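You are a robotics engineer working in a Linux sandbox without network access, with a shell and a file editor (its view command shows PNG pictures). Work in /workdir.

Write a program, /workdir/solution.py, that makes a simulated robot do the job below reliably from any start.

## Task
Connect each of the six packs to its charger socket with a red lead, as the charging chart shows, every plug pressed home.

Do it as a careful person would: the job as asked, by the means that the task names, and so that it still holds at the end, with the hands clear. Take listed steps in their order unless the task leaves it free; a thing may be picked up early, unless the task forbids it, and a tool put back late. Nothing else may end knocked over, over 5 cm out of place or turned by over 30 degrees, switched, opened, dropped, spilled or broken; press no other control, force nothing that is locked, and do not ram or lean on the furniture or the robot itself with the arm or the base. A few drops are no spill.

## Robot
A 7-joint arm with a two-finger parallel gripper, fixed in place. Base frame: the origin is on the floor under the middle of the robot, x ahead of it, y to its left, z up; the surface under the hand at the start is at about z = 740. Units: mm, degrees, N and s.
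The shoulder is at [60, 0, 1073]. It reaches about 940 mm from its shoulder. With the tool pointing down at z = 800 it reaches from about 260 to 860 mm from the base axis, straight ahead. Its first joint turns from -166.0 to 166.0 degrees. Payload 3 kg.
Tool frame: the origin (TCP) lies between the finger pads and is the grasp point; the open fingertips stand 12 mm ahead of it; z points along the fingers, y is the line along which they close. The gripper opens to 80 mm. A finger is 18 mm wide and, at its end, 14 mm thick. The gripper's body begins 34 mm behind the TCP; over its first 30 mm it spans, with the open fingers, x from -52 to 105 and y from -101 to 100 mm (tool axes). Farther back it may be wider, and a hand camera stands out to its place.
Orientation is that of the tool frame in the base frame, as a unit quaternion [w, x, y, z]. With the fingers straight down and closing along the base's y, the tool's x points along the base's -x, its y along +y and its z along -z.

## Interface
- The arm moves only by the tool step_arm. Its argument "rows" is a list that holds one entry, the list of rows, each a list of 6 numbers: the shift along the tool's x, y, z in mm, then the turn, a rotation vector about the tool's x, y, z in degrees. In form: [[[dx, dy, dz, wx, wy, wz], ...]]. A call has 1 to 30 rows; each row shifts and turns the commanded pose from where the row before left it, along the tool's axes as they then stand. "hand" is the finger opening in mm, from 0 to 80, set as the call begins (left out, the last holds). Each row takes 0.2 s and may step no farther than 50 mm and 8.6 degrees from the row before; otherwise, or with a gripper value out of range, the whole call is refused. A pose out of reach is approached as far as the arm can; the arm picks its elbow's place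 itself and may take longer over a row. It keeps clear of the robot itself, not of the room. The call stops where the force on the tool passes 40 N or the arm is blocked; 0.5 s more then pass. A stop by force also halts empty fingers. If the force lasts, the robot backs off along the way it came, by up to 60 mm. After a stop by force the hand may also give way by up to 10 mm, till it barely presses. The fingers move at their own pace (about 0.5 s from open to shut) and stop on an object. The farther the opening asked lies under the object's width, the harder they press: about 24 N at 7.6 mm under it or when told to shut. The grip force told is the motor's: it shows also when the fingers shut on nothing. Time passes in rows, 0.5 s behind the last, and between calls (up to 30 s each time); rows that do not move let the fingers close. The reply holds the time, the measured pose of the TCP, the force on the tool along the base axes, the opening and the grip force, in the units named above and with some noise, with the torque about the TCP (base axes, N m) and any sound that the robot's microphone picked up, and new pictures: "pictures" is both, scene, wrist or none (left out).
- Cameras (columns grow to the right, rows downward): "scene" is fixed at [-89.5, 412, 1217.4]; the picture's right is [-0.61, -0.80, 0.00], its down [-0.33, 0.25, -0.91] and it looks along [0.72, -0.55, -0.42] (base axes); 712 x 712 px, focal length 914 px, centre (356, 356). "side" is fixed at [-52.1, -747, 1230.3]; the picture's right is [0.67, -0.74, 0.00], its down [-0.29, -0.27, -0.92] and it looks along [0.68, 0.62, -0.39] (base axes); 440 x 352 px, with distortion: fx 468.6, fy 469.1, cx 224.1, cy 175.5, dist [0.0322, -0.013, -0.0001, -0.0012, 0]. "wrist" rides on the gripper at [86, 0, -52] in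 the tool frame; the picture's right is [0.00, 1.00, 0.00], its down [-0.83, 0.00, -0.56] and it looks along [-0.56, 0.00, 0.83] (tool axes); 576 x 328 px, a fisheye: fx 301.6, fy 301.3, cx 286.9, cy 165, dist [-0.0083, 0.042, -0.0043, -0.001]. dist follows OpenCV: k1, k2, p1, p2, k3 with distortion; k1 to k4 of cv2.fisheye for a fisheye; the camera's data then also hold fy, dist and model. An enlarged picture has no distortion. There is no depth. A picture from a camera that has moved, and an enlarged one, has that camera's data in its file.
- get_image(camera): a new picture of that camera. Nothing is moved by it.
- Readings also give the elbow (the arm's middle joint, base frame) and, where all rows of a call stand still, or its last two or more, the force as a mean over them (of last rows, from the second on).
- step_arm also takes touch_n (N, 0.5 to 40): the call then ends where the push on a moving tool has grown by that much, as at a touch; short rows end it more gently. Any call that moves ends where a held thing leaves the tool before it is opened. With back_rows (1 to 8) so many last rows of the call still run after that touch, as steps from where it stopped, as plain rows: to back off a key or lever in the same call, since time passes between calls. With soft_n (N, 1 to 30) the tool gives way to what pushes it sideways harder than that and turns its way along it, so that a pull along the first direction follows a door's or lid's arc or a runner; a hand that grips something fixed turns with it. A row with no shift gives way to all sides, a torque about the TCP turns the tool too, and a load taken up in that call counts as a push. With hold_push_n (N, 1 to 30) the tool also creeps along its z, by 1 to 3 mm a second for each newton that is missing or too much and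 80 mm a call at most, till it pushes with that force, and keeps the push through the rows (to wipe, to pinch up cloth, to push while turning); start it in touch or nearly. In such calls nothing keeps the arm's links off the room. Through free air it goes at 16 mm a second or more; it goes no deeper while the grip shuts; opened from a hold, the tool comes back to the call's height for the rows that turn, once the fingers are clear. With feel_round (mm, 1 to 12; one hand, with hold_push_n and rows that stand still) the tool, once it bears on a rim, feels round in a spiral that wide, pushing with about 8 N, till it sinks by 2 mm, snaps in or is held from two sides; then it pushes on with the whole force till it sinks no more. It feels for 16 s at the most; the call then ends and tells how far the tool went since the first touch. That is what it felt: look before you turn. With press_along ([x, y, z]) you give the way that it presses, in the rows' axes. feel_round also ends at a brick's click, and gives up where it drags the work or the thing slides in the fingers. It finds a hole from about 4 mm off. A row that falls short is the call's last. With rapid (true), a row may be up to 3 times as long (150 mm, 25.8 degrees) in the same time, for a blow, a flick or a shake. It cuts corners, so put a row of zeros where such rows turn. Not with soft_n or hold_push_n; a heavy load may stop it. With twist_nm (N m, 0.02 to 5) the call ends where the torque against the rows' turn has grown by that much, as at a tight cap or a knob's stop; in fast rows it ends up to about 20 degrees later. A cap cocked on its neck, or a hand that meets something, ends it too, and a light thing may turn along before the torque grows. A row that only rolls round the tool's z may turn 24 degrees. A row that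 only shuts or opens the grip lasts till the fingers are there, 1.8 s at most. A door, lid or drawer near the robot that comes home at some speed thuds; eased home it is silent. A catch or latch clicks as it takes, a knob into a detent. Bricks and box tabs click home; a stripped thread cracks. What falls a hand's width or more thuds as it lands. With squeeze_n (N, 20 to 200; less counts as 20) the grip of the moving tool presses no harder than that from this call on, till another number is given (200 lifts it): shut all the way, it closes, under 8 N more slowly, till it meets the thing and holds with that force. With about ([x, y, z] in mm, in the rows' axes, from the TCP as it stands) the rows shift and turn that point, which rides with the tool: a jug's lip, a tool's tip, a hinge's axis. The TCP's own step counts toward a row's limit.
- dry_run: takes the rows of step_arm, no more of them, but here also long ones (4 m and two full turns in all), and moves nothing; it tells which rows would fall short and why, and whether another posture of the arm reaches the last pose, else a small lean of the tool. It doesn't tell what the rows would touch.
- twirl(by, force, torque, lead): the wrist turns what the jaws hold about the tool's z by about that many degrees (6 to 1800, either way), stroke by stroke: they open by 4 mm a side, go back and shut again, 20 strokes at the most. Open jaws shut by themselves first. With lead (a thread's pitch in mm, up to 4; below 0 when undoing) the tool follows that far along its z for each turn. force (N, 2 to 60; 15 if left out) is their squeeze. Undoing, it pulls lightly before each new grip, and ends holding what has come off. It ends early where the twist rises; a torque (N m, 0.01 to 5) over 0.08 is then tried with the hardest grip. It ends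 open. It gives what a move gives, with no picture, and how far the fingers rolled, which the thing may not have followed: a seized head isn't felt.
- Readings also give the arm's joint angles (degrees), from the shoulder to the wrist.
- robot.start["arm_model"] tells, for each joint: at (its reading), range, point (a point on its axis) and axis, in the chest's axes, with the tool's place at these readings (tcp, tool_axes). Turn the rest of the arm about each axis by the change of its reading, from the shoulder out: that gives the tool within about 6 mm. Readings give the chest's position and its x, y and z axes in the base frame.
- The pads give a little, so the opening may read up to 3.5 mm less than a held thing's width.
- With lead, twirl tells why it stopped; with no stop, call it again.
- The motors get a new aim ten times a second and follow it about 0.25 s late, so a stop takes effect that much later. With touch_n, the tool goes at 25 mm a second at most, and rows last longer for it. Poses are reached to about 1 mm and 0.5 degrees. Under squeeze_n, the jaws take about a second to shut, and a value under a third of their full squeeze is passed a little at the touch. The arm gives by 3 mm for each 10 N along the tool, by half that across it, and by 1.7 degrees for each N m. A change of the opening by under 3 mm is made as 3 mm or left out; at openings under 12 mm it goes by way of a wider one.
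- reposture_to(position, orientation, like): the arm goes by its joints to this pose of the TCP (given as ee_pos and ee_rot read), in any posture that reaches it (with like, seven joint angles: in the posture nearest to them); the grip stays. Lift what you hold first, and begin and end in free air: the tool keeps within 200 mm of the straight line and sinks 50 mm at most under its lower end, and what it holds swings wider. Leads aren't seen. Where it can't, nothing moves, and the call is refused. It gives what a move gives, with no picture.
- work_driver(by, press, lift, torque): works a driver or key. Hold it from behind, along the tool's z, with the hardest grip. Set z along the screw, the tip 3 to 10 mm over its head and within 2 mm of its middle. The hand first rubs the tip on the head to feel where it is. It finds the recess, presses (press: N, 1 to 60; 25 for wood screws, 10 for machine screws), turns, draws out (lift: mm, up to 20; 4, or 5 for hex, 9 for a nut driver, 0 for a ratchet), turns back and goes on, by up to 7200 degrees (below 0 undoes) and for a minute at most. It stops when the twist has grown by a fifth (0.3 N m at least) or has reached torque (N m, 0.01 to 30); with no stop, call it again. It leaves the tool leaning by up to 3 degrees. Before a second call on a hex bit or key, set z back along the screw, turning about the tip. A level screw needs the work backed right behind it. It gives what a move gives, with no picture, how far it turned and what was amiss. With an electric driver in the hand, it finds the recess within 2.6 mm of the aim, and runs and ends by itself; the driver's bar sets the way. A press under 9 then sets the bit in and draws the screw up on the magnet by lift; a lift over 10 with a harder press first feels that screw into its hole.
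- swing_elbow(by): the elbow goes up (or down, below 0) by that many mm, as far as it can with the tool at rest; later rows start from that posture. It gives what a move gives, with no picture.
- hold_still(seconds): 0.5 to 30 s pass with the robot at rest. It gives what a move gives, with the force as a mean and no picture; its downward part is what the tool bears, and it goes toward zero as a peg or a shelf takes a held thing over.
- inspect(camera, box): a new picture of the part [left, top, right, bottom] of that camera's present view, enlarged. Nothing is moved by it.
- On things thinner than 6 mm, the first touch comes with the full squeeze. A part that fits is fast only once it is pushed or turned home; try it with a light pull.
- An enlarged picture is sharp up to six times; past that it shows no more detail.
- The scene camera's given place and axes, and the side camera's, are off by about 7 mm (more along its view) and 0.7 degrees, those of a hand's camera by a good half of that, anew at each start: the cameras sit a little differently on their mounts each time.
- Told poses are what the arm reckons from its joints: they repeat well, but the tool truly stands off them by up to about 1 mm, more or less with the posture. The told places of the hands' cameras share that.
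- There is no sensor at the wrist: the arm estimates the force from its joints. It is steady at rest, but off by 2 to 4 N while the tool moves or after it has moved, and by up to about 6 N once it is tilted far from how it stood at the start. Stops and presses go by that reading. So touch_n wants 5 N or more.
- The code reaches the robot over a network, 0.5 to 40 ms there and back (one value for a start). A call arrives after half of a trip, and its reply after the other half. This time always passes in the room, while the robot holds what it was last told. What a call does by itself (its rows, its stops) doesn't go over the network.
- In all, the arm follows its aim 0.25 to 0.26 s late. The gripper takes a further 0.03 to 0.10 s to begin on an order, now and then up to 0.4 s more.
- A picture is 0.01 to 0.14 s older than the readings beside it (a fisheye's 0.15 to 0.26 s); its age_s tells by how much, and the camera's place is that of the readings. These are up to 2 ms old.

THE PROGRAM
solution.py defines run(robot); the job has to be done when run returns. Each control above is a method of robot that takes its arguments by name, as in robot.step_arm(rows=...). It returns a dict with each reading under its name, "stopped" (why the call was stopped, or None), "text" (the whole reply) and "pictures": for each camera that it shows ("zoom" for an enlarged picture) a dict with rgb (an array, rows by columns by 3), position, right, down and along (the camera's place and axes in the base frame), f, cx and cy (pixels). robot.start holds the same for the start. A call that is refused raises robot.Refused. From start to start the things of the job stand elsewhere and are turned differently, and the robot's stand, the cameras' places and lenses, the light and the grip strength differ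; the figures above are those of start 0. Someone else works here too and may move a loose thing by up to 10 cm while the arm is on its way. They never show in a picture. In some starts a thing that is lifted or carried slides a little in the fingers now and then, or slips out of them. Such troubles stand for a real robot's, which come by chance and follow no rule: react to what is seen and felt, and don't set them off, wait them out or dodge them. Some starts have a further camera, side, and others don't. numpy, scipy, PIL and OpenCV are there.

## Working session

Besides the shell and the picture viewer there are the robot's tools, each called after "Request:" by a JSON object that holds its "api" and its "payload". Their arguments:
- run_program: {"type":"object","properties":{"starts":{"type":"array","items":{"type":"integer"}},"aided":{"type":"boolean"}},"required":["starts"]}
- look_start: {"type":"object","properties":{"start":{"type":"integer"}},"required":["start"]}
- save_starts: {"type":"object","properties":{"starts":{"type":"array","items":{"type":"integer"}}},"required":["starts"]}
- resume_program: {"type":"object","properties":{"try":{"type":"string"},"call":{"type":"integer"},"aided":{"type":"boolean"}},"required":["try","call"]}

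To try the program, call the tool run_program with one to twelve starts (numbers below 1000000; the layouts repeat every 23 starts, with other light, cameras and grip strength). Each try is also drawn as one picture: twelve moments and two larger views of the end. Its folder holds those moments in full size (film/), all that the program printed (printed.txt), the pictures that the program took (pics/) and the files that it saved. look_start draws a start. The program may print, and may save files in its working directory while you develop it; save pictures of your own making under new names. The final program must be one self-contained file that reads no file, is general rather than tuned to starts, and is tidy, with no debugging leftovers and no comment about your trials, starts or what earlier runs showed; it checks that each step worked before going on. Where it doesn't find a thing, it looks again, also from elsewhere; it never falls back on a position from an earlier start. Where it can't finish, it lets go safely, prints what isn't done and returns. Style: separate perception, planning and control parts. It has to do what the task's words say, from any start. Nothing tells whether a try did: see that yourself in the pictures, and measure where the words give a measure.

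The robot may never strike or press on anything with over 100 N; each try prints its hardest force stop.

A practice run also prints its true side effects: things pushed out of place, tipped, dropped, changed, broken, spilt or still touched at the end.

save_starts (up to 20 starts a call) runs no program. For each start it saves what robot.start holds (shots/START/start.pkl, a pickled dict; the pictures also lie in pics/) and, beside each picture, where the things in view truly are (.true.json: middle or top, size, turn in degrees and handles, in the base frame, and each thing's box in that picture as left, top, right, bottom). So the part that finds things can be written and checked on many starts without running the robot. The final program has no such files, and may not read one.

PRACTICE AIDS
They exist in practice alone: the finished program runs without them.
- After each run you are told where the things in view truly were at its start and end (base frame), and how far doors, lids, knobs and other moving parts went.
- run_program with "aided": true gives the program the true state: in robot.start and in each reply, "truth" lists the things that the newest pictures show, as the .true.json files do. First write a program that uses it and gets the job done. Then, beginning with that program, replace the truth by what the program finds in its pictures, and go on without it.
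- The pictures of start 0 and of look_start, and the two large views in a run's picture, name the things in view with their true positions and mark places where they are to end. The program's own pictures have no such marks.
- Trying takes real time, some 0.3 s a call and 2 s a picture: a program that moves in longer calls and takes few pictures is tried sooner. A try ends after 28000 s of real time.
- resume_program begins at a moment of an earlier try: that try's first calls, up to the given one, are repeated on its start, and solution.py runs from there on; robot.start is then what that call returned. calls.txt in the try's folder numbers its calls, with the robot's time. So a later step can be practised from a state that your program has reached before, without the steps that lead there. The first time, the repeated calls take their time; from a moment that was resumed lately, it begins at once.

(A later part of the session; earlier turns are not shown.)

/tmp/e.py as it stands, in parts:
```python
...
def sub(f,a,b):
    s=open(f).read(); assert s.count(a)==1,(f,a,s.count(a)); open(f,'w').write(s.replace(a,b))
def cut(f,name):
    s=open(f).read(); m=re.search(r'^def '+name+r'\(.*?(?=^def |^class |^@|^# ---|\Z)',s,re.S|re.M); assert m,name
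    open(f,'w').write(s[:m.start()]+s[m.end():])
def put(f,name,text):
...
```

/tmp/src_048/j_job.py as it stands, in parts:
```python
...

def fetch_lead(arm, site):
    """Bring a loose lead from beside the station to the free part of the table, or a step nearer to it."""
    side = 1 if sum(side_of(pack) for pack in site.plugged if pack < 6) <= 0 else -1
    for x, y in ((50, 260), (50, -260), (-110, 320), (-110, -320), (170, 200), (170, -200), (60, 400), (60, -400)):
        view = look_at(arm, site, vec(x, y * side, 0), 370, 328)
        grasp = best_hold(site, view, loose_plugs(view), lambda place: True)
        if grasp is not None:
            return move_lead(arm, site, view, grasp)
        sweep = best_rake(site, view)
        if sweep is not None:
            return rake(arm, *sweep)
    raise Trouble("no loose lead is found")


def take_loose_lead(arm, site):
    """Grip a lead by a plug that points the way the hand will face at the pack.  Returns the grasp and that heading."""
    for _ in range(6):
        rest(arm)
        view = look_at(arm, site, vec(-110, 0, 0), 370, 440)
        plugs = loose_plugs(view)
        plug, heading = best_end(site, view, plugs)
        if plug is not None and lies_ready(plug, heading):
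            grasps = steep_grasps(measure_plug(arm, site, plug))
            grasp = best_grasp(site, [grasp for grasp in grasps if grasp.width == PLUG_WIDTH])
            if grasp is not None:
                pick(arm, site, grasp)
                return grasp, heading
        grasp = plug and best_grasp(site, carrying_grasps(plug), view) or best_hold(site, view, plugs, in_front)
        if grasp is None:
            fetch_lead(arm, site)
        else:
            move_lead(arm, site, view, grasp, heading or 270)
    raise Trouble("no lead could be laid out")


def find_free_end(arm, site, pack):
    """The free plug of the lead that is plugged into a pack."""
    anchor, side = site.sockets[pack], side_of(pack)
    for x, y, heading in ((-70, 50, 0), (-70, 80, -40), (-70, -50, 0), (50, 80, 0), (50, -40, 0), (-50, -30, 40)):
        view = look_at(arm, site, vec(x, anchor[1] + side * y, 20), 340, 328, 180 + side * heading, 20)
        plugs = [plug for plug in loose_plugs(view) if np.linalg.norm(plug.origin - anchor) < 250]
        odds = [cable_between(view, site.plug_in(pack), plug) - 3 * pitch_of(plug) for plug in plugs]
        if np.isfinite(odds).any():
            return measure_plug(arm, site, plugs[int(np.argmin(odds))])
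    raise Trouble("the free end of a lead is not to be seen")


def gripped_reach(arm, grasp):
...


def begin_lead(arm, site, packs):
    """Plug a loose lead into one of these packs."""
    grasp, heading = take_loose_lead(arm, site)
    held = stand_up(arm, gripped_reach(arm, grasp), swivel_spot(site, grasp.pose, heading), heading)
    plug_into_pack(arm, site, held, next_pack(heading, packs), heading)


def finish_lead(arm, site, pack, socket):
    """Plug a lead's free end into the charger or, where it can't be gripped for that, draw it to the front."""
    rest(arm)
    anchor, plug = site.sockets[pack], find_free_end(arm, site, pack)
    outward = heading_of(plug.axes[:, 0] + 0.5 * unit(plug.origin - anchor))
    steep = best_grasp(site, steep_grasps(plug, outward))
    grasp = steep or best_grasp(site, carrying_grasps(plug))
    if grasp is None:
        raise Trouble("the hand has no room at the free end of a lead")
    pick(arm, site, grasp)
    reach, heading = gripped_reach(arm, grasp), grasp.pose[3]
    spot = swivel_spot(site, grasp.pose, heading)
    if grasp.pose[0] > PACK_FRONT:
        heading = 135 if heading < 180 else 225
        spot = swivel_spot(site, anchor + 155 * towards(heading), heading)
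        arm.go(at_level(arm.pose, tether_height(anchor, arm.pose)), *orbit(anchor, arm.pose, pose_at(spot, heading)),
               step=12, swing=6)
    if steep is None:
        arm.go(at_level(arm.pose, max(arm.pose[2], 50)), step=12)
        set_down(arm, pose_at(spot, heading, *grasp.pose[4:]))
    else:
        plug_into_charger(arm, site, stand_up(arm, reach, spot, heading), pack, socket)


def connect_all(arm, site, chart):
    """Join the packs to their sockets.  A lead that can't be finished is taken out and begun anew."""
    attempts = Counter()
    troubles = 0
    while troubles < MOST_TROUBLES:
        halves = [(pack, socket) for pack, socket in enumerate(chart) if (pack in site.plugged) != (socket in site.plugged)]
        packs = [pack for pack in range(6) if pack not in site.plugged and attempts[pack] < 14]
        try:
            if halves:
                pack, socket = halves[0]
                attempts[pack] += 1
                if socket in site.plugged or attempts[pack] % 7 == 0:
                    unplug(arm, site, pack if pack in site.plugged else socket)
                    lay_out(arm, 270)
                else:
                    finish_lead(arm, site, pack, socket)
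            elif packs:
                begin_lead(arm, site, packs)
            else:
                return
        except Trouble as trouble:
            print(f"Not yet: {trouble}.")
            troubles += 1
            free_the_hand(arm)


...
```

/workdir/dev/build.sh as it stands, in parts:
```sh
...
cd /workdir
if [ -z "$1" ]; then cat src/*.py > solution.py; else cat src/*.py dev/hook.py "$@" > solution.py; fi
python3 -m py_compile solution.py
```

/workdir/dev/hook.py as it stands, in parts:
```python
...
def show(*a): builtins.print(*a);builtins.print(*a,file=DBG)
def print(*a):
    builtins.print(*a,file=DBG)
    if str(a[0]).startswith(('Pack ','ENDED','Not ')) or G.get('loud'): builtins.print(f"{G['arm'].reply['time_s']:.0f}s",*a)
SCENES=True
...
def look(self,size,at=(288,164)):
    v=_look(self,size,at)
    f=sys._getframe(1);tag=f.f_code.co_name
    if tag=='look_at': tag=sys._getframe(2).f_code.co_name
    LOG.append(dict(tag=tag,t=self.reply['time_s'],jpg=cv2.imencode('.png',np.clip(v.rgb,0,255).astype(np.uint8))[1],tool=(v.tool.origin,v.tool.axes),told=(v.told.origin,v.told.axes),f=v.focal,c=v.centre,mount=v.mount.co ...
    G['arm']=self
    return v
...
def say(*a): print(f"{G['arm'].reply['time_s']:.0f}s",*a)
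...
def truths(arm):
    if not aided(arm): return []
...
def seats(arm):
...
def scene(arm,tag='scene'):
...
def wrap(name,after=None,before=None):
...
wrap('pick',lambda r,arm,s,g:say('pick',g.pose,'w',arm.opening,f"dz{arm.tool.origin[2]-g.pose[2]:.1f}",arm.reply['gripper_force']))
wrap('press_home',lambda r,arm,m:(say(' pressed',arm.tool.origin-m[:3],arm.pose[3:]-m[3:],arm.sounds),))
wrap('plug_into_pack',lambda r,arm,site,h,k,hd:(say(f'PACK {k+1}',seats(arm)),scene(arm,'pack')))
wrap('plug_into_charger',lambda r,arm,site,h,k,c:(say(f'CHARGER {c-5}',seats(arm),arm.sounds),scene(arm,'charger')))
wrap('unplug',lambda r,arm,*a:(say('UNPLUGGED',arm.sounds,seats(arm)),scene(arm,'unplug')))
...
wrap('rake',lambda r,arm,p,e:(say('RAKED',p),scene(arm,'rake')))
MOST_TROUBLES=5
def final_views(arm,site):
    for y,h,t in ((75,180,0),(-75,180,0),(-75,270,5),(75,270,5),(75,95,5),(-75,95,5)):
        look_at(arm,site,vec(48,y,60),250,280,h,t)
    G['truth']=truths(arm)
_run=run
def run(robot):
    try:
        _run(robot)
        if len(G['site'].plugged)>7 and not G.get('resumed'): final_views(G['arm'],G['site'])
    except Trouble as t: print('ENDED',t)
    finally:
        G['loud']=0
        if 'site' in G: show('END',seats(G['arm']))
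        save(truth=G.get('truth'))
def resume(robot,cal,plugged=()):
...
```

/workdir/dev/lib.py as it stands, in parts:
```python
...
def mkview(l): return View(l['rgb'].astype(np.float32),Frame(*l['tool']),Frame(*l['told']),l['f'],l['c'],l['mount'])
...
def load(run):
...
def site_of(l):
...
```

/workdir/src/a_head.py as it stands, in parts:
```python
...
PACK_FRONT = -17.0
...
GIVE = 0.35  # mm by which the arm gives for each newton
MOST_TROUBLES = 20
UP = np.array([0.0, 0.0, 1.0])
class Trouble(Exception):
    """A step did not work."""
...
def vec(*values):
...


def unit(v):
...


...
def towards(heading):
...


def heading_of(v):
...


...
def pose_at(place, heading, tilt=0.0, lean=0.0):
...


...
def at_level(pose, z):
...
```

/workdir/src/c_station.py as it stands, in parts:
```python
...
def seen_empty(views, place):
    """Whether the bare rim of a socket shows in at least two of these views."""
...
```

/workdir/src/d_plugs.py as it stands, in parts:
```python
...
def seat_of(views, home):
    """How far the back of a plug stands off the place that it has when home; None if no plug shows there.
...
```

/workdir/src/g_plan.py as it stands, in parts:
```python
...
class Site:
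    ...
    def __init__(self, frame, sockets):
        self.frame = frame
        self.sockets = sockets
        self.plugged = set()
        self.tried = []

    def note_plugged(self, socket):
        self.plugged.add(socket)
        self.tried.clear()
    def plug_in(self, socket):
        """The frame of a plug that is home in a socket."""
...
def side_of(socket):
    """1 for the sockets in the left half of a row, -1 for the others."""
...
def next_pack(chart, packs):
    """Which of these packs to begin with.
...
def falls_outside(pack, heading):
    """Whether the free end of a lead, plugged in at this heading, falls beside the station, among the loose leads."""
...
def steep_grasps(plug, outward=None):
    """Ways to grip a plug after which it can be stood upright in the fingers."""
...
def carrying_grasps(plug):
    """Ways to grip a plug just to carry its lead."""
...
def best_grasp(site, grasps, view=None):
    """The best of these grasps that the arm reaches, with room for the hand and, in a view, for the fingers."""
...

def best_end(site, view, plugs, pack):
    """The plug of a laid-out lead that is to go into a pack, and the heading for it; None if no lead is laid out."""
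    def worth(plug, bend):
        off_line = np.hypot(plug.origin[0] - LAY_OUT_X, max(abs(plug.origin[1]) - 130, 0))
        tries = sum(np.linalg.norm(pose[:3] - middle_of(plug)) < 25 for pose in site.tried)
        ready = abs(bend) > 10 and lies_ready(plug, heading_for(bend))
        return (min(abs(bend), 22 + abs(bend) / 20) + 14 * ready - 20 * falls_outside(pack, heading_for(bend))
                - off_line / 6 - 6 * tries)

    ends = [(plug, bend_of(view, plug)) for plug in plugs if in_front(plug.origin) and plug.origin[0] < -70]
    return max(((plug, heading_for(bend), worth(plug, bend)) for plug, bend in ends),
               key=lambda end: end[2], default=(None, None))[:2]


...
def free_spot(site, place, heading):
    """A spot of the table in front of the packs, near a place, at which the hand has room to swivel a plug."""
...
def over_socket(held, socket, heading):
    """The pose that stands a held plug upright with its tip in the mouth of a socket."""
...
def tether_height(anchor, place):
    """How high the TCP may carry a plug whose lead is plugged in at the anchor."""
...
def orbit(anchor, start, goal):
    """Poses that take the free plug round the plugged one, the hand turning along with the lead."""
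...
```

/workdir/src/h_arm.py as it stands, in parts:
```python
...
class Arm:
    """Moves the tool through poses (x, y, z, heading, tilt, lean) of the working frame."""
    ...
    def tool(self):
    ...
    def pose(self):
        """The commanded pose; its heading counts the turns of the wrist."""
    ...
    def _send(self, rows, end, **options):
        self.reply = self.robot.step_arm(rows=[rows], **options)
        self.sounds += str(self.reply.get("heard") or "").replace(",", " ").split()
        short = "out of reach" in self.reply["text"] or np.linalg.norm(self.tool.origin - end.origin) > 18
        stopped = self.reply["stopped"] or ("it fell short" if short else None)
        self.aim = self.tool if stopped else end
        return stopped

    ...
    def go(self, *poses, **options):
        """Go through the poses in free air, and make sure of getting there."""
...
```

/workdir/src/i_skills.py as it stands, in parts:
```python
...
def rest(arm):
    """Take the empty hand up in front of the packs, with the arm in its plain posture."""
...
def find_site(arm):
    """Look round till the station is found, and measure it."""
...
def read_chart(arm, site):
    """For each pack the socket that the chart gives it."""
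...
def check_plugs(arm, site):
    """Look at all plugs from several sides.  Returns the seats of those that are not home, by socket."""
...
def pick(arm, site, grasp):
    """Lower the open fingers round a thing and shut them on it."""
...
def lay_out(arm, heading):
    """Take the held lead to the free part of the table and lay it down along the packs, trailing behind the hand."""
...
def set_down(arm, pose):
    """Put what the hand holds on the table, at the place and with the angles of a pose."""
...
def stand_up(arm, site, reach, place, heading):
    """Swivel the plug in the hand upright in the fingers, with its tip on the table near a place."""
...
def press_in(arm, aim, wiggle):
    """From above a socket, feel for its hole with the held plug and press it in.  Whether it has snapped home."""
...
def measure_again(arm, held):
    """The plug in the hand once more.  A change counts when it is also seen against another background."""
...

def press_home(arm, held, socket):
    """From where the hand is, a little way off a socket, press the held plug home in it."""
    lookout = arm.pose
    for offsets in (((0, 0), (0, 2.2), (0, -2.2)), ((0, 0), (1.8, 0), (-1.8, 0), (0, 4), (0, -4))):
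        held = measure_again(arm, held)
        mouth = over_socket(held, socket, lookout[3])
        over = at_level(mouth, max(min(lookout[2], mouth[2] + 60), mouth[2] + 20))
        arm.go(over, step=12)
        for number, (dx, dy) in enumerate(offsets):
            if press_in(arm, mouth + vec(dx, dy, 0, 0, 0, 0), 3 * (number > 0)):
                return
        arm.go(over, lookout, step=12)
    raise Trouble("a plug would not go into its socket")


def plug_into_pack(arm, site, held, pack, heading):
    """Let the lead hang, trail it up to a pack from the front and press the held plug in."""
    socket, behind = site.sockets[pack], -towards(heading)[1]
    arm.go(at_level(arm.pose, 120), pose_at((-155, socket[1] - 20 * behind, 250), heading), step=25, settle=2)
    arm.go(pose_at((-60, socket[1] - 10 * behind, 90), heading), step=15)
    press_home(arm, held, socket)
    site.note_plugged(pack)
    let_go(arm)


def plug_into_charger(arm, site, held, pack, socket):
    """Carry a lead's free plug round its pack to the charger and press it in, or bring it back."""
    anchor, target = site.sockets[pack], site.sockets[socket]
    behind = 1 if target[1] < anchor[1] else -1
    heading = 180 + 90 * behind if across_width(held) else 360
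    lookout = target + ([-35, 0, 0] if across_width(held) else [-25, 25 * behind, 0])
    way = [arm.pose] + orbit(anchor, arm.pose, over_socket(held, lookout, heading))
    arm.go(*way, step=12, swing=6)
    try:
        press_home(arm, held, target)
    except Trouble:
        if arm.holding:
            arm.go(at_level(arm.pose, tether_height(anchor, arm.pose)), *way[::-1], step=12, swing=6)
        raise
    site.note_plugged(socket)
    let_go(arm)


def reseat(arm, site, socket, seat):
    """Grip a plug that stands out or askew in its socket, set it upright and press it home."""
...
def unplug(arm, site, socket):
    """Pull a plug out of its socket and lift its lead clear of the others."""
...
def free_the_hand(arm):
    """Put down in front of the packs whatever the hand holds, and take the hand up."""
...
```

```bash
cd /workdir; python3 - <<'EOF'
exec(open('dev/e.py').read())
f='src/i_skills.py'
put(f,'press_home','''
def press_home(arm, held, socket, height):
    """From a little way off a socket, bring the held plug over it at this height and press it home."""
    lookout = arm.pose
    for offsets in (((0, 0), (0, 2.2), (0, -2.2)), ((0, 0), (1.8, 0), (-1.8, 0), (0, 4), (0, -4))):
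        held = measure_again(arm, held)
        mouth = over_socket(held, socket, lookout[3])
        arm.go(at_level(mouth, height), step=12)
        for number, (dx, dy) in enumerate(offsets):
            if press_in(arm, mouth + vec(dx, dy, 0, 0, 0, 0), 3 * (number > 0)):
                return
        arm.go(at_level(mouth, height), lookout, step=12)
    raise Trouble("a plug would not go into its socket")
''')
sub(f,"    press_home(arm, held, socket)\n","    press_home(arm, held, socket, 88)\n")
sub(f,"        press_home(arm, held, target)\n","        press_home(arm, held, target, tether_height(anchor, over_socket(held, target, heading)))\n")
f='src/j_job.py'
sub(f,'''def fetch_lead(arm, site):
    """Bring a loose lead from beside the station to the free part of the table, or a step nearer to it."""
    side = 1 if sum(side_of(pack) for pack in site.plugged if pack < 6) <= 0 else -1
''','''def fetch_lead(arm, site, side):
    """Bring a loose lead, best from this side of the station, to the free part of the table or a step nearer to it."""
''')
sub(f,'''def take_loose_lead(arm, site):
    """Grip a lead by a plug that points the way the hand will face at the pack.  Returns the grasp and that heading."""''','''def take_loose_lead(arm, site, pack):
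    """Grip a lead by a plug that points the way the hand will face at a pack.  Returns the grasp and that heading."""''')
sub(f,"best_end(site, view, plugs)","best_end(site, view, plugs, pack)")
sub(f,"            fetch_lead(arm, site)\n","            fetch_lead(arm, site, -side_of(pack))\n")
sub(f,'''    anchor, side = site.sockets[pack], side_of(pack)
    for x, y, heading in ((-70, 50, 0), (-70, 80, -40), (-70, -50, 0), (50, 80, 0), (50, -40, 0), (-50, -30, 40)):''','''    anchor, side = site.sockets[pack], site.trailing[pack]
    for x, y, heading in ((-70, 50, 0), (-70, 80, -40), (-70, -50, 0), (50, 80, 0), (50, -40, 0), (-50, -30, 40)):''')
put(f,'begin_lead','''
def begin_lead(arm, site, pack):
    """Plug a loose lead into a pack."""
    grasp, heading = take_loose_lead(arm, site, pack)
    plug_into_pack(arm, site, stand_up(arm, site, gripped_reach(arm, grasp), grasp.pose, heading), pack, heading)
''')
put(f,'finish_lead','''
def finish_lead(arm, site, pack, socket):
    """Plug a lead's free end into the charger or, where it can't be gripped for that, draw it to the front."""
    rest(arm)
    anchor, plug = site.sockets[pack], find_free_end(arm, site, pack)
    outward = heading_of(plug.axes[:, 0] + 0.5 * unit(plug.origin - anchor))
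    steep = best_grasp(site, steep_grasps(plug, outward))
    grasp = steep or best_grasp(site, carrying_grasps(plug))
    if grasp is None:
        raise Trouble("the hand has no room at the free end of a lead")
    pick(arm, site, grasp)
    reach, heading = gripped_reach(arm, grasp), grasp.pose[3]
    spot = free_spot(site, grasp.pose, heading)
    if grasp.pose[0] > PACK_FRONT:
        heading = 135 if heading < 180 else 225
        spot = free_spot(site, anchor + 155 * towards(heading), heading)
        arm.go(at_level(arm.pose, tether_height(anchor, arm.pose)), *orbit(anchor, arm.pose, pose_at(spot, heading)),
               step=12, swing=6)
    if steep is None:
        arm.go(at_level(arm.pose, max(arm.pose[2], 50)), step=12)
        set_down(arm, pose_at(spot, heading, *grasp.pose[4:]))
    else:
        plug_into_charger(arm, site, stand_up(arm, site, reach, spot, heading), pack, socket)
''')
put(f,'connect_all','''
def next_step(arm, site, chart, attempts):
    """Do the next thing that the job needs.  Returns whether there was any."""
    halves = [pack for pack, socket in enumerate(chart) if (pack in site.plugged) != (socket in site.plugged)]
    packs = [pack for pack in range(6) if pack not in site.plugged]
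    if "pop" in arm.sounds or not (halves or packs or site.checked):
        arm.sounds.clear()
        check_plugs(arm, site)
    elif site.unseated:
        socket, seat = site.unseated.popitem()
        site.checked = False
        reseat(arm, site, socket, seat)
    elif halves:
        pack = halves[0]
        attempts[pack] += 1
        if pack in site.plugged and attempts[pack] % 7:
            finish_lead(arm, site, pack, chart[pack])
        else:
            unplug(arm, site, pack if pack in site.plugged else chart[pack])
            lay_out(arm, 270)
    elif packs:
        begin_lead(arm, site, next_pack(chart, packs))
    else:
        return False
    return True


def connect_all(arm, site, chart):
    """Join the packs to their sockets, and see that every plug is home."""
    attempts, troubles = Counter(), 0
    for _ in range(MOST_STEPS):
        try:
            if troubles >= MOST_TROUBLES or not next_step(arm, site, chart, attempts):
                return
        except Trouble as trouble:
            print(f"Not yet: {trouble}.")
            troubles += 1
            free_the_hand(arm)
''')
EOF
sed -n '/^def next_step/,$p' src/j_job.py | tail -22
```

```text
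    else:
        return False
    return True


def connect_all(arm, site, chart):
    """Join the packs to their sockets, and see that every plug is home."""
    attempts, troubles = Counter(), 0
    for _ in range(MOST_STEPS):
        try:
            if troubles >= MOST_TROUBLES or not next_step(arm, site, chart, attempts):
                return
        except Trouble as trouble:
            print(f"Not yet: {trouble}.")
            troubles += 1
            free_the_hand(arm)


def run(robot):
    arm = Arm(robot)
    site = find_site(arm)
    connect_all(arm, site, read_chart(arm, site))
```

```bash
cd /workdir; python3 - <<'EOF'
exec(open('dev/e.py').read())
f='src/j_job.py'
cut(f,'next_step')
put(f,'connect_all','''
def advance(arm, site, chart, attempts):
    """Finish the lead that is half done, or begin the next.  A lead that can't be finished is taken out again."""
    pack = next((pack for pack, socket in enumerate(chart) if (pack in site.plugged) != (socket in site.plugged)), None)
    if pack is None:
        return begin_lead(arm, site, next_pack(chart, set(range(6)) - site.plugged))
    attempts[pack] += 1
    if pack in site.plugged and attempts[pack] % 7:
        return finish_lead(arm, site, pack, chart[pack])
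    unplug(arm, site, pack if pack in site.plugged else chart[pack])
    return lay_out(arm, 270)


def secure_plugs(arm, site, presses):
    """Look at the plugs, and press home one that is not.  Returns whether nothing is left to be done."""
    arm.sounds.clear()
    site.unseated = check_plugs(arm, site)
    for socket, seat in site.unseated.items():
        if seat is not None and presses[socket] < 3:
            presses[socket] += 1
            reseat(arm, site, socket, seat)
            return False
    return len(site.plugged) == 12


def connect_all(arm, site, chart):
    """Join the packs to their sockets.  The plugs are checked at the end, and when one is heard to pop out."""
    attempts, presses = Counter(), Counter()
    for _ in range(MOST_STEPS):
        try:
            if len(site.plugged) < 12 and "pop" not in arm.sounds:
                advance(arm, site, chart, attempts)
            elif secure_plugs(arm, site, presses):
                return
        except Trouble as trouble:
            print(f"Not yet: {trouble}.")
            free_the_hand(arm)


def report(site, chart):
    for pack, socket in enumerate(chart):
        if not {pack, socket} <= site.plugged:
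            state = "NOT connected"
        elif {pack, socket} & set(site.unseated):
            state = "connected, but a plug is NOT seen to be home"
        else:
            state = "connected"
        print(f"Pack {pack + 1} from the left, charger socket {socket - 5}: {state}.")
''')
put(f,'run','''
def run(robot):
    arm = Arm(robot)
    try:
        site = find_site(arm)
        chart = read_chart(arm, site)
    except Trouble as trouble:
        print(f"No pack is connected: {trouble}.")
        return
    connect_all(arm, site, chart)
    rest(arm)
    report(site, chart)
''')
sub('src/a_head.py',"MOST_TROUBLES = 20","MOST_STEPS = 40")
f='src/g_plan.py'
sub(f,'''        self.plugged = set()
        self.tried = []
''','''        self.plugged = set()
        self.unseated = {}  # by socket, how far its plug was last seen to stand off its place
        self.trailing = [1] * 6  # by pack, the side to which its lead's free end was let fall
        self.tried = []  # the grasps since the last plug went in
''')
f='src/i_skills.py'
sub(f,"    site.note_plugged(pack)\n","    site.note_plugged(pack)\n    site.trailing[pack] = np.sign(behind)\n")
f='src/h_arm.py'
sub(f,'''        self.reply = self.robot.step_arm(rows=[rows], **options)
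''','''        try:
            self.reply = self.robot.step_arm(rows=[rows], **options)
        except self.robot.Refused as refusal:
            return str(refusal)
''')
# hook
f='dev/hook.py'
sub(f,"    if tag=='look_at': tag=sys._getframe(2).f_code.co_name\n","    k=1\n    while tag in('look_at','view_of','<listcomp>'): k+=1;tag=sys._getframe(k).f_code.co_name\n")
sub(f,"wrap('press_home',lambda r,arm,m:(say(' pressed',arm.tool.origin-m[:3],arm.pose[3:]-m[3:],arm.sounds),))\n",'''_pd=push_down
def push_down(arm,force,unl):
    z=_pd(arm,force,unl)
    if 'aim' in G: G['pk'].append(f"{force}:{z-G['aim'][2]:.1f}")
    if force==17 and z>G['aim'][2]-3: G['pk'].append(f"tool{arm.tool.origin-G['aim'][:3]} F{arm.force} M{vec(*arm.reply['moment'])@arm.frame.axes} "+' '.join(f"TRUE{p-G['sock']}t{t}" for p,y,t in truths(arm) if np.linalg.norm(p-arm.tool.origin)<30));scene(arm,'stuck')
    return z
def _pre(arm,aim,w): G['aim']=aim;G['pk']=[]
wrap('press_in',lambda r,arm,aim,w:print('   peck',r,*G['pk']),_pre)
wrap('press_home',None,lambda arm,held,s,h:G.update(sock=s))
wrap('check_plugs',lambda r,arm,site:say('CHECK',r,len(site.plugged),seats(arm)))
wrap('reseat',lambda r,arm,site,k,s:(say('RESEAT',k,s,arm.sounds,seats(arm)),scene(arm,'reseat')))
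wrap('swivel_pose',lambda r,arm,site,p,h:abs(r[3]-h)+abs(r[0]-free_spot(site,p,h)[0])>1 and say('SWIVEL moved',r,p,h))
_send=Arm._send
def send(self,rows,end,**o):
    n=len(self.sounds);r=_send(self,rows,end,**o);G['arm']=self
    if r: say('STOP',sys._getframe(2).f_code.co_name,sys._getframe(3).f_code.co_name,str(r)[:70],self.pose,self.force,self.opening)
    if set(self.sounds[n:])-{'snap'}: say('HEARD',self.sounds[n:],sys._getframe(2).f_code.co_name,sys._getframe(3).f_code.co_name,self.pose)
    return r
Arm._send=send
''')
sub(f,"MOST_TROUBLES=5\n","MOST_STEPS=20\n")
sub(f,"(say(f'CHARGER {c-5}',seats(arm),arm.sounds)","(say(f'CHARGER {c-5}',seats(arm))")
s=open(f).read()
a=s.index('def final_views');b=s.index('_run=run')
s=s[:a]+s[b:]
s=s.replace("        if len(G['site'].plugged)>7 and not G.get('resumed'): final_views(G['arm'],G['site'])\n","")
s=s.replace("if str(a[0]).startswith(('Pack ','ENDED','Not ')) or","if str(a[0]).startswith(('ENDED','Not ','No pack')) or 'NOT' in str(a[0]) or")
s=s.replace("        if 'site' in G: show('END',seats(G['arm']))\n","        if 'site' in G: show('END',len(G['site'].plugged),G['site'].unseated,seats(G['arm']));G['truth']=truths(G['arm'])\n")
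open(f,'w').write(s)
EOF
dev/build.sh dev/none.py; python3 -m pyflakes solution.py 2>/dev/null | head; python3 -c "
exec(open('/workdir/dev/lib.py').read())
chart=[8,6,10,7,11,9];P=set(range(6))
while P: k=next_pack(chart,P);P.remove(k);print(k+1,falls_outside(k,90),falls_outside(k,270))
for run in ('041_start14','045_start9'):
  D=load(run);V=[mkview(l) for l in D['log'] if l['tag'] in('final_views',)]
  site=site_of(D['log'][-1]);site.sockets=D['sockets']
  print([(seat_of(V,site.plug_in(k)),seen_empty(V,site.sockets[k])) for k in range(12)])
" | sed 's/array//g;s/  */ /g'
```

```text
3 False False
1 False True
2 False True
4 False False
6 True False
5 True False
[(([ 0. , 0. , -0.5]), False), (([ 0. , -0.5, -0.5]), False), (([ 0. , -0.5, 0. ]), False), (([0.5, 0.5, 0.5]), False), (([0. , 0. , 0.5]), False), (None, True), (([ 1.5, -0.5, 0.5]), False), (([ 0. , -1.5, 0.5]), False), (([0., 0., 0.]), False), (None, True), (([ 0. , -0.5, 0.5]), False), (([3.5, 0. , 1. ]), False)]
[(([0.5, 0. , 0. ]), False), (([ 0.5, -0.5, -0.5]), False), (([ 0.5, -0.5, 0. ]), False), (([0. , 1. , 0.5]), False), (([0. , 0.5, 0. ]), False), (([0. , 0.5, 0. ]), False), (([1., 3., 0.]), False), (([ 0.5, -1.5, 0.5]), False), (([0. , 1.5, 0. ]), False), (([0., 0., 0.]), False), (([0. , 0.5, 0. ]), False), (([0.5, 0.5, 0. ]), False)]
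```

Request:
{"api": "run_program", "payload": {"starts": [39,33,36,24], "aided": true}}

```text
start 39: the program ran to its end; ended at 847 s after 528 calls; force stops 0; side effects: none; picture: runs/049_start39/film.png
truly, at the start (base frame, mm): charging lead middle [326.0, 638.0, 746.0]; yellow plug middle [236.0, 565.0, 745.0], turned -61.0 degrees; charging lead middle [259.0, 674.0, 743.0]; yellow plug middle [334.0, 745.0, 745.0], turned -46.0 degrees; yellow plug middle [184.0, 603.0, 745.0], turned -46.0 degrees; charging lead middle [178.0, 682.0, 743.0]; yellow plug middle [249.0, 756.0, 745.0], turned -44.0 degrees; yellow plug middle [107.0, 607.0, 745.0], turned -44.0 degrees; charging lead middle [605.0, 429.0, 753.0]; yellow plug middle [684.0, 504.0, 745.0], turned -43.0 degrees; yellow plug middle [543.0, 353.0, 745.0], turned -43.0 degrees; charging lead middle [600.0, 360.0, 743.0]; yellow plug middle [658.0, 443.0, 745.0], turned -37.0 degrees; yellow plug middle [534.0, 278.0, 745.0], turned -37.0 degrees; charging lead middle [643.0, 306.0, 743.0]; yellow plug middle [707.0, 387.0, 745.0], turned -38.0 degrees
truly, at the end (base frame, mm): charging lead middle [326.0, 638.0, 746.0]; yellow plug middle [417.0, 664.0, 745.0], turned -62.0 degrees; yellow plug middle [236.0, 565.0, 745.0], turned -61.0 degrees; charging lead middle [259.0, 674.0, 743.0]; yellow plug middle [334.0, 745.0, 745.0], turned -46.0 degrees; yellow plug middle [184.0, 603.0, 745.0], turned -46.0 degrees; charging lead middle [178.0, 682.0, 743.0]; yellow plug middle [249.0, 756.0, 745.0], turned -44.0 degrees; yellow plug middle [107.0, 607.0, 745.0], turned -44.0 degrees; charging lead middle [296.0, 393.0, 782.0]; yellow plug middle [342.0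, 461.0, 785.0], turned 46.0 degrees; yellow plug middle [245.0, 360.0, 749.0], turned -141.0 degrees; charging lead middle [600.0, 360.0, 743.0]; yellow plug middle [535.0, 278.0, 745.0], turned -37.0 degrees; charging lead middle [643.0, 306.0, 743.0]; yellow plug middle [707.0, 387.0, 745.0], turned -38.0 degrees
173s Not yet: the hand has no room at the free end of a lead.
197s Not yet: the hand has no room at the free end of a lead.
221s Not yet: the hand has no room at the free end of a lead.
246s Not yet: a plug is not seen clearly.
270s Not yet: the hand has no room at the free end of a lead.
294s Not yet: the hand has no room at the free end of a lead.
378s Not yet: the fingers did not shut on what they were meant to.
434s Not yet: the fingers did not shut on what they were meant to.
456s Not yet: the fingers did not shut on what they were meant to.
648s Not yet: a plug is no longer where it was seen.
682s Not yet: the plug in the hand is not seen clearly.
736s Not yet: the plug in the hand is not seen clearly.
775s Not yet: the plug in the hand is not seen clearly.
805s Not yet: the free end of a lead is not to be seen.
828s Not yet: the free end of a lead is not to be seen.
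839s Not yet: the fingers came down on something.
847s Pack 1 from the left, charger socket 3: NOT connected.
847s Pack 2 from the left, charger socket 1: NOT connected.
847s Pack 3 from the left, charger socket 5: NOT connected.
847s Pack 4 from the left, charger socket 2: NOT connected.
847s Pack 5 from the left, charger socket 6: NOT connected.
847s Pack 6 from the left, charger socket 4: NOT connected.
END 1 {}  p3:1.4/10

start 33: the program ran to its end; ended at 1390 s after 848 calls; force stops 2, the hardest at 40 N; side effects: none; picture: runs/049_start33/film.png
truly, at the start (base frame, mm): charging lead middle [380.0, 453.0, 746.0]; yellow plug middle [457.0, 522.0, 745.0], turned -48.0 degrees; yellow plug middle [304.0, 384.0, 745.0], turned -48.0 degrees; charging lead middle [457.0, 507.0, 750.0]; yellow plug middle [537.0, 565.0, 745.0], turned -46.0 degrees; yellow plug middle [388.0, 423.0, 745.0], turned -46.0 degrees; charging lead middle [338.0, 563.0, 743.0]; yellow plug middle [392.0, 651.0, 745.0], turned -31.0 degrees; yellow plug middle [285.0, 475.0, 745.0], turned -31.0 degrees; charging lead middle [738.0, 259.0, 744.0]; yellow plug middle [820.0, 328.0, 745.0], turned -49.0 degrees; yellow plug middle [664.0, 193.0, 745.0], turned -49.0 degrees; charging lead middle [743.0, 196.0, 743.0]; yellow plug middle [819.0, 266.0, 745.0], turned -47.0 degrees; yellow plug middle [667.0, 127.0, 745.0], turned -47.0 degrees; charging lead middle [687.0, 111.0, 747.0]
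truly, at the end (base frame, mm): charging lead middle [554.0, 302.0, 823.0]; yellow plug middle [624.0, 316.0, 803.0], turned 43.0 degrees; yellow plug middle [486.0, 319.0, 784.0], turned 46.0 degrees; charging lead middle [531.0, 338.0, 811.0]; yellow plug middle [521.0, 284.0, 784.0], turned -135.0 degrees; yellow plug middle [469.0, 350.0, 789.0], turned -175.0 degrees; charging lead middle [338.0, 563.0, 743.0]; yellow plug middle [392.0, 651.0, 745.0], turned -31.0 degrees; yellow plug middle [285.0, 475.0, 745.0], turned -31.0 degrees; charging lead middle [738.0, 259.0, 744.0]; yellow plug middle [820.0, 328.0, 745.0], turned -49.0 degrees; yellow plug middle [664.0, 193.0, 745.0], turned -50.0 degrees; charging lead middle [485.0, 404.0, 835.0]; yellow plug middle [451.0, 355.0, 784.0], turned 44.0 degrees; yellow plug middle [483.0, 460.0, 802.0], turned -135.0 degrees; charging lead middle [484.0, 388.0, 838.0]
257s Not yet: no lead could be laid out.
280s Not yet: the fingers did not shut on what they were meant to.
422s Not yet: the fingers did not shut on what they were meant to.
681s Not yet: the plug has shifted in the fingers.
710s Not yet: the fingers did not shut on what they were meant to.
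737s Not yet: the fingers did not shut on what they were meant to.
1312s Not yet: a plug is no longer where it was seen.
1324s Not yet: a plug is no longer where it was seen.
1336s Not yet: a plug is no longer where it was seen.
1349s Not yet: a plug is no longer where it was seen.
1361s Not yet: a plug is no longer where it was seen.
1374s Not yet: a plug is no longer where it was seen.
1380s Not yet: the fingers came down on something.
1390s Pack 4 from the left, charger socket 2: NOT connected.
1390s Pack 5 from the left, charger socket 6: NOT connected.
1390s Pack 6 from the left, charger socket 4: NOT connected.
END 7 {}  p2:5.3/50 p2:0.3/1 p3:0.3/2 p4:0.3/0 c1:0.4/5 c5:1.4/5

start 36: the program ran to its end; ended at 1058 s after 670 calls; force stops 2, the hardest at 42 N; side effects: none; picture: runs/049_start36/film.png
truly, at the start (base frame, mm): charging lead middle [330.0, 556.0, 743.0]; yellow plug middle [401.0, 630.0, 745.0], turned -44.0 degrees; yellow plug middle [259.0, 481.0, 745.0], turned -44.0 degrees; charging lead middle [327.0, 681.0, 757.0]; yellow plug middle [426.0, 711.0, 745.0], turned -71.0 degrees; yellow plug middle [228.0, 648.0, 746.0], turned -73.0 degrees; charging lead middle [252.0, 650.0, 743.0]; yellow plug middle [340.0, 704.0, 745.0], turned -58.0 degrees; yellow plug middle [164.0, 596.0, 745.0], turned -58.0 degrees; charging lead middle [615.0, 233.0, 745.0]; yellow plug middle [673.0, 319.0, 746.0], turned -33.0 degrees; yellow plug middle [555.0, 149.0, 745.0], turned -37.0 degrees; charging lead middle [665.0, 260.0, 745.0]; yellow plug middle [734.0, 339.0, 745.0], turned -44.0 degrees; yellow plug middle [603.0, 178.0, 746.0], turned -36.0 degrees; charging lead middle [748.0, 242.0, 743.0]
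truly, at the end (base frame, mm): charging lead middle [488.0, 405.0, 832.0]; yellow plug middle [555.0, 388.0, 802.0], turned -134.0 degrees; yellow plug middle [415.0, 390.0, 784.0], turned 46.0 degrees; charging lead middle [407.0, 352.0, 828.0]; yellow plug middle [352.0, 342.0, 760.0], turned 102.0 degrees; yellow plug middle [450.0, 354.0, 784.0], turned 46.0 degrees; charging lead middle [252.0, 650.0, 743.0]; yellow plug middle [340.0, 704.0, 745.0], turned -58.0 degrees; yellow plug middle [164.0, 596.0, 745.0], turned -58.0 degrees; charging lead middle [409.0, 466.0, 838.0]; yellow plug middle [345.0, 461.0, 784.0], turned 46.0 degrees; yellow plug middle [484.0, 459.0, 802.0], turned 45.0 degrees; charging lead middle [404.0, 470.0, 846.0]; yellow plug middle [380.0, 425.0, 784.0], turned 45.0 degrees; yellow plug middle [413.0, 529.0, 802.0], turned 45.0 degrees; charging lead middle [748.0, 242.0, 743.0]
669s Not yet: the hand has no room at the free end of a lead.
683s Not yet: the hand has no room at the free end of a lead.
698s Not yet: the hand has no room at the free end of a lead.
714s Not yet: the hand has no room at the free end of a lead.
730s Not yet: the hand has no room at the free end of a lead.
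746s Not yet: the hand has no room at the free end of a lead.
814s Not yet: the fingers came down on something.
865s Not yet: the arm was stopped on its way (it fell short).
881s Not yet: the arm was stopped on its way (it fell short).
941s Not yet: the fingers did not shut on what they were meant to.
1058s Pack 4 from the left, charger socket 2: NOT connected.
1058s Pack 5 from the left, charger socket 6: NOT connected.
1058s Pack 6 from the left, charger socket 4: NOT connected.
END 7 {}  p1:0.8/1 p2:0.8/1 p3:0.8/1 p4:0.8/1 c1:0.8/0 c3:0.8/0 c5:0.8/0

start 24: the program ran to its end; ended at 1386 s after 873 calls; force stops 1, the hardest at 40 N; side effects: none; picture: runs/049_start24/film.png
truly, at the start (base frame, mm): charging lead middle [560.0, 74.0, 748.0]; yellow plug middle [661.0, 59.0, 745.0], turned -98.0 degrees; yellow plug middle [457.0, 88.0, 745.0], turned -98.0 degrees; charging lead middle [622.0, 97.0, 743.0]; yellow plug middle [725.0, 107.0, 745.0], turned -85.0 degrees; yellow plug middle [520.0, 88.0, 745.0], turned -85.0 degrees; charging lead middle [629.0, 33.0, 757.0]; yellow plug middle [736.0, 63.0, 745.0], turned -83.0 degrees; yellow plug middle [531.0, 39.0, 745.0], turned -83.0 degrees; charging lead middle [551.0, -383.0, 751.0]; yellow plug middle [653.0, -364.0, 745.0], turned -99.0 degrees; yellow plug middle [438.0, -370.0, 747.0], turned -85.0 degrees; charging lead middle [616.0, -383.0, 743.0]; yellow plug middle [718.0, -392.0, 745.0], turned -95.0 degrees; yellow plug middle [513.0, -370.0, 745.0], turned -98.0 degrees; charging lead middle [574.0, -443.0, 743.0]
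truly, at the end (base frame, mm): charging lead middle [569.0, -119.0, 842.0]; yellow plug middle [617.0, -68.0, 802.0], turned -1.0 degrees; yellow plug middle [519.0, -168.0, 784.0], turned 0.0 degrees; charging lead middle [566.0, -219.0, 841.0]; yellow plug middle [616.0, -168.0, 802.0], turned 0.0 degrees; yellow plug middle [519.0, -268.0, 784.0], turned 0.0 degrees; charging lead middle [629.0, 33.0, 757.0]; yellow plug middle [736.0, 63.0, 745.0], turned -83.0 degrees; yellow plug middle [531.0, 38.0, 745.0], turned -83.0 degrees; charging lead middle [592.0, -155.0, 823.0]; yellow plug middle [520.0, -118.0, 785.0], turned 1.0 degrees; yellow plug middle [616.0, -218.0, 802.0], turned 1.0 degrees; charging lead middle [569.0, -66.0, 833.0]; yellow plug middle [519.0, -18.0, 784.0], turned 1.0 degrees; yellow plug middle [616.0, -118.0, 802.0], turned 1.0 degrees; charging lead middle [580.0, -59.0, 830.0]
553s Not yet: the plug has shifted in the fingers.
893s Not yet: the hand has no room at the free end of a lead.
913s Not yet: the hand has no room at the free end of a lead.
932s Not yet: the hand has no room at the free end of a lead.
950s Not yet: the hand has no room at the free end of a lead.
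965s Not yet: the hand has no room at the free end of a lead.
981s Not yet: the hand has no room at the free end of a lead.
1386s Pack 5 from the left, charger socket 6: NOT connected.
END 10 {}  p1:0.3/0 p3:1.3/4 p4:0.3/0 p6:0.3/0 c2:0.2/1 c3:0.2/0 c4:0.2/1 c5:0.2/2
```

```bash
cd /workdir; cat > dev/log.sh <<'EOF'
#!/bin/bash
# log.sh run [from_s [to_s]] : compact dbg log
grep -v -e pressed -e CAL -e '^Not yet' -e '^Pack ' /workdir/runs/$1/dbg.txt | awk -v a=${2:-0} -v b=${3:-99999} '{if ($1 ~ /^[0-9]+s$/) t=$1+0} t>=a && t<=b' | sed -e 's/  */ /g' -e 's/ err\[[^]]*\]//' -e 's/ tilt[0-9]*//' -e 's/\([0-9]\)\.[0-9]*\([] ]\)/\1\2/g' -e 's/\[ /[/g' -e 's/ \]/]/g' -e "s/ \['snap'\]//" -e 's/ [pc][1-6]:[-0-9.]*\/[0-3]\b//g' -e 's/ dz.*//' -e 's/TROUBLE in /!/' -e 's/\(!\S* .\{22\}\).*/\1/' -e 's/STOP \(.\{48\}\)[^[]*/STOP \1/' | cut -c1-150 | awk '/ held/{printf "%s", " d" $(NF-1) ($NF=="T"?"T":""); next} /peck/{printf "%s", ($2=="True"?" pk":" px"); next} /PACK|CHARGER| pick|!/{printf "%s", " | " $0; next} {printf "\n%s", $0}'; echo
EOF
dev/log.sh 049_start39 0 460; dev/log.sh 049_start36 0 900; dev/log.sh 049_start24
```

```text
48s plug [270 -184 5] h2 p-1 r-179 | 54s pick [262 -185 14 361 13 0] w 16
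92s plug [-142 92 5] h91 p-2 r-5 | 99s pick [-142 83 15 91 46 0] w 16
100s SWIVEL moved [-110 83 0 135 0 0] [-142 83 15 91 46 0] 90 d40 d61 d85 d86 pk | 152s PACK 3
173s plug [-30 -76 19] h-109 p56 r-155 | 173s !finish_lead the hand has no room a
197s plug [-30 -76 19] h-110 p56 r-155 | 197s !finish_lead the hand has no room a
221s plug [-30 -76 19] h-110 p56 r-155 | 221s !finish_lead the hand has no room a | 246s !measure_plug a plug is not seen cle
270s plug [-30 -76 19] h-109 p56 r-155 | 270s !finish_lead the hand has no room a
294s plug [-30 -76 19] h-109 p56 r-155 | 294s !finish_lead the hand has no room a | 304s pick [-0 25 53 270 0 0] w 16
305s HEARD ['pop'] go unplug [-0 25 73 270 0 -0]
308s UNPLUGGED ['snap', 'pop'] 
318s STOP set_down lay_out stopped in row 5: the force on [-133 -111 31 270 0 0] [0 1 -2] 16.1
343s CHECK {} 0 
358s plug [-44 -24 8] h76 p5 r-170 | 378s !pick the fingers did not sh | 401s pick [-133 -139 12 141 0 0] w 3 | 434s !pick the fingers did not sh | 456s !pick the fingers did not sh

40s plug [-45 199 6] h-179 p-2 r0 | 47s pick [-36 199 14 181 13 0] w 15
60s STOP set_down lay_out stopped in row 7: the force on [-135 -110 14 270 13 -0] [2 -2 0] 15.9
78s plug [-135 -119 5] h-90 p-1 r-1 | 86s pick [-135 -110 15 270 46 0] w 15 d42 d49 d77 d89 d89 pk | 141s PACK 3
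158s plug [-62 144 17] h127 p50 r159 | 166s pick [-63 142 31 141 5 -12] w 16 d42 d87 d87 pk | 209s CHARGER 5
227s plug [-71 -244 5] h-172 p-1 r-1 | 234s pick [-63 -243 14 187 12 0] w 16
249s STOP set_down lay_out stopped in row 7: the force on [-135 -108 18 270 12 0] [-0 -0 1] 15.9
266s plug [-145 88 5] h93 p-0 r-177 | 272s STOP pick g stopped in row 4: the force on the tool c[-143 78 15 92 45 0] [2 1 2] 31.3 | 274s pick [-144 78 15 92 46 0] w 15 d40 d90 d90 pk | 317s PACK 1
329s plug [-53 3 19] h-115 p59 r22 | 336s pick [-56 4 33 227 0 12] w 15 d36 d109 d105
359s STOP stand_up g stopped in row 6: the force on the to[-113 -0 37 227 13 0] [2 -0 1] 16.2 d104 d104 d99 d95 d95 pk | 410s CHARGER 3
422s plug [-181 -188 6] h-114 p-2 r-1 | 429s STOP pick g stopped in row 4: the force on the tool c[-177 -179 15 246 46 -0] [1 -1 -0] 30.8 | 430s pick [-177 -179 15 246 46 0] w 15 d42 d87 d87 pk | 472s PACK 2
486s plug [-50 194 16] h126 p48 r-175 | 493s pick [-49 193 30 121 8 0] w 16 d50 d58 d87 d87 pk | 542s CHARGER 1
562s plug [234 244 6] h-26 p-0 r178 | 570s pick [227 248 14 333 12 0] w 15
584s STOP set_down lay_out stopped in row 7: the force on [-135 -109 14 269 12 -0] [1 -0 0] 15.9
603s plug [-135 -116 5] h-90 p-1 r180 | 611s pick [-135 -106 15 269 46 0] w 15 d42 d83 d87 d88 pk | 657s PACK 4
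669s plug [-30 81 16] h118 p53 r7 | 669s !finish_lead the hand has no room a
683s plug [-30 81 17] h119 p52 r10 | 683s !finish_lead the hand has no room a
698s plug [-31 81 17] h119 p52 r10 | 698s !finish_lead the hand has no room a
714s plug [-30 82 17] h119 p52 r11 | 714s !finish_lead the hand has no room a
730s plug [-30 81 17] h118 p52 r8 | 730s !finish_lead the hand has no room a
746s plug [-31 81 17] h119 p52 r10 | 746s !finish_lead the hand has no room a | 755s pick [-0 -25 53 90 0 0] w 16
757s HEARD ['pop'] go unplug [0 -25 73 90 -0 -0]
760s UNPLUGGED ['snap', 'snap', 'snap', 'snap', 'snap', 'snap', 'snap', 'pop']
775s STOP set_down lay_out stopped in row 5: the force on [-133 -110 29 270 -0 -0] [3 -1 -1] 16.1
800s CHECK {} 6 | 814s STOP pick g stopped in row 4: the force on the tool c[-105 -169 17 75 0 -0] [0 0 3] 16.6 | 814s !pick the fingers came down  | 834s STOP pick g stopped in row 4: the force on the tool c[-101 -170 16 259 -0 0] [0 0 1] 17.1 | 835s pick [-101 -170 12 260 0 0] w 3
847s STOP set_down lay_out stopped in row 8: the force on [-135 -79 15 259 -0 0] [-0 -1 1] 3.9
865s STOP go travel it fell short [-282 -107 179 177 -0 -0[1 -0 -0] 79.5 | 865s !measure_plug the arm was stopped on
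881s STOP go travel it fell short [-283 -108 179 178 -0 -0[3 -1 1] 79.5 | 881s !measure_plug the arm was stopped on

46s plug [-81 -226 7] h-175 p8 r2 | 53s pick [-72 -225 13 185 4 0] w 16
88s plug [-130 92 5] h82 p-0 r-176 | 95s pick [-131 82 15 82 46 0] w 16 d43 d85 d89 d89 pk | 143s PACK 3
158s plug [15 -134 45] h-104 p30 r-28 | 164s STOP pick g stopped in row 1: the force on the tool p[16 -127 58 274 24 -12] [-0 -3 1] 16.0 | 164s pick [18 -128 58 274 24 -12] w 16 d46 d91 d91 pk | 215s CHARGER 5
233s plug [-8 -226 5] h172 p-1 r2 | 240s pick [0 -227 14 171 12 0] w 16
273s plug [-147 86 6] h94 p-1 r-175 | 281s pick [-146 76 15 94 46 0] w 16 d49 d43 d42 d57 d85 d87 d87 pk | 352s PACK 1
368s plug [-37 -0 18] h-109 p55 r30 | 376s pick [-41 2 32 209 0 12] w 16 d42 d82 d84 d86 d87 pk | 430s CHARGER 3
450s plug [-47 -283 5] h171 p-0 r4  | 458s pick [-38 -284 14 170 12 0] w 16
493s plug [-143 87 5] h93 p-1 r-175  | 500s pick [-143 78 15 93 46 0] w 16 d43 d42 d44 d50 d86 d76 d76 d76 d77 | 553s !measure_again the plug has shifted i
556s STOP free_the_hand connect_all stopped in row 7: the [-103 84 33 90 0 0] [-1 -2 1] 16.0
577s plug [-94 106 6] h90 p3 r-176 
582s plug [-94 106 6] h90 p4 r-176  | 590s pick [-94 97 13 84 8 0] w 16
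621s plug [-135 119 6] h91 p3 r-176  | 628s pick [-134 109 16 91 44 0] w 16 d43 d48 d47 d62 d89 d86 pk | 693s PACK 2
708s plug [-68 -38 18] h-129 p52 r23  | 716s pick [-70 -36 32 210 1 12] w 16 d52 d86 d87 pk | 759s CHARGER 1
776s plug [-61 231 5] h172 p-1 r0 | 784s pick [-52 230 14 171 13 0] w 16
813s plug [-134 -123 5] h-92 p-1 r1 | 821s pick [-133 -113 15 268 46 0] w 16 d42 d44 d53 d88 d88 pk | 878s PACK 4
893s plug [-33 94 18] h111 p50 r155 | 893s !finish_lead the hand has no room a
913s plug [-33 94 18] h110 p50 r156 | 913s !finish_lead the hand has no room a
932s plug [-33 94 18] h111 p50 r155 | 932s !finish_lead the hand has no room a
950s plug [-33 94 18] h110 p51 r155 | 950s !finish_lead the hand has no room a
965s plug [-33 94 18] h111 p50 r155 | 965s !finish_lead the hand has no room a
981s plug [-33 94 18] h110 p50 r155 | 981s !finish_lead the hand has no room a | 990s pick [-0 -25 53 90 0 0] w 16
991s HEARD ['pop'] go unplug [0 -25 73 90 -0 -0]
995s UNPLUGGED ['snap', 'snap', 'snap', 'snap', 'snap', 'snap', 'snap', 'pop']
1010s STOP set_down lay_out stopped in row 5: the force on [-134 -109 29 270 -0 0] [-0 -0 0] 16.0
1035s CHECK {} 6
1048s plug [-135 -67 9] h98 p20 r7 | 1055s pick [-133 -76 16 97 0 0] w 16
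1071s STOP set_down lay_out stopped in row 8: the force on [-134 -110 15 270 0 -0] [0 -0 0] 16.0
1089s plug [-134 -120 10] h-91 p23 r6 | 1097s pick [-133 -113 22 268 32 0] w 16 d47 d90 d90 pk | 1135s PACK 4 p3:0.3/4
1147s plug [-56 93 14] h125 p44 r173 | 1155s pick [-56 90 28 127 12 -12] w 16 d48 d86 d86 pk | 1197s CHARGER 2 p3:0.3/4
1215s plug [0 231 5] h-175 p-1 r1 | 1222s pick [9 232 14 191 13 0] w 16
1251s plug [-134 -119 5] h-90 p-1 r1 | 1259s pick [-134 -109 15 270 46 0] w 16 d41 d53 d85 d84 pk | 1307s PACK 6 p3:0.3/4
1319s plug [-62 -7 18] h126 p51 r155 | 1327s pick [-63 -10 32 146 3 -12] w 16 d56 d60 d90 d91 pk | 1377s CHARGER 4 p3:1.3/4
END 10 {} p3:1.3/4
```

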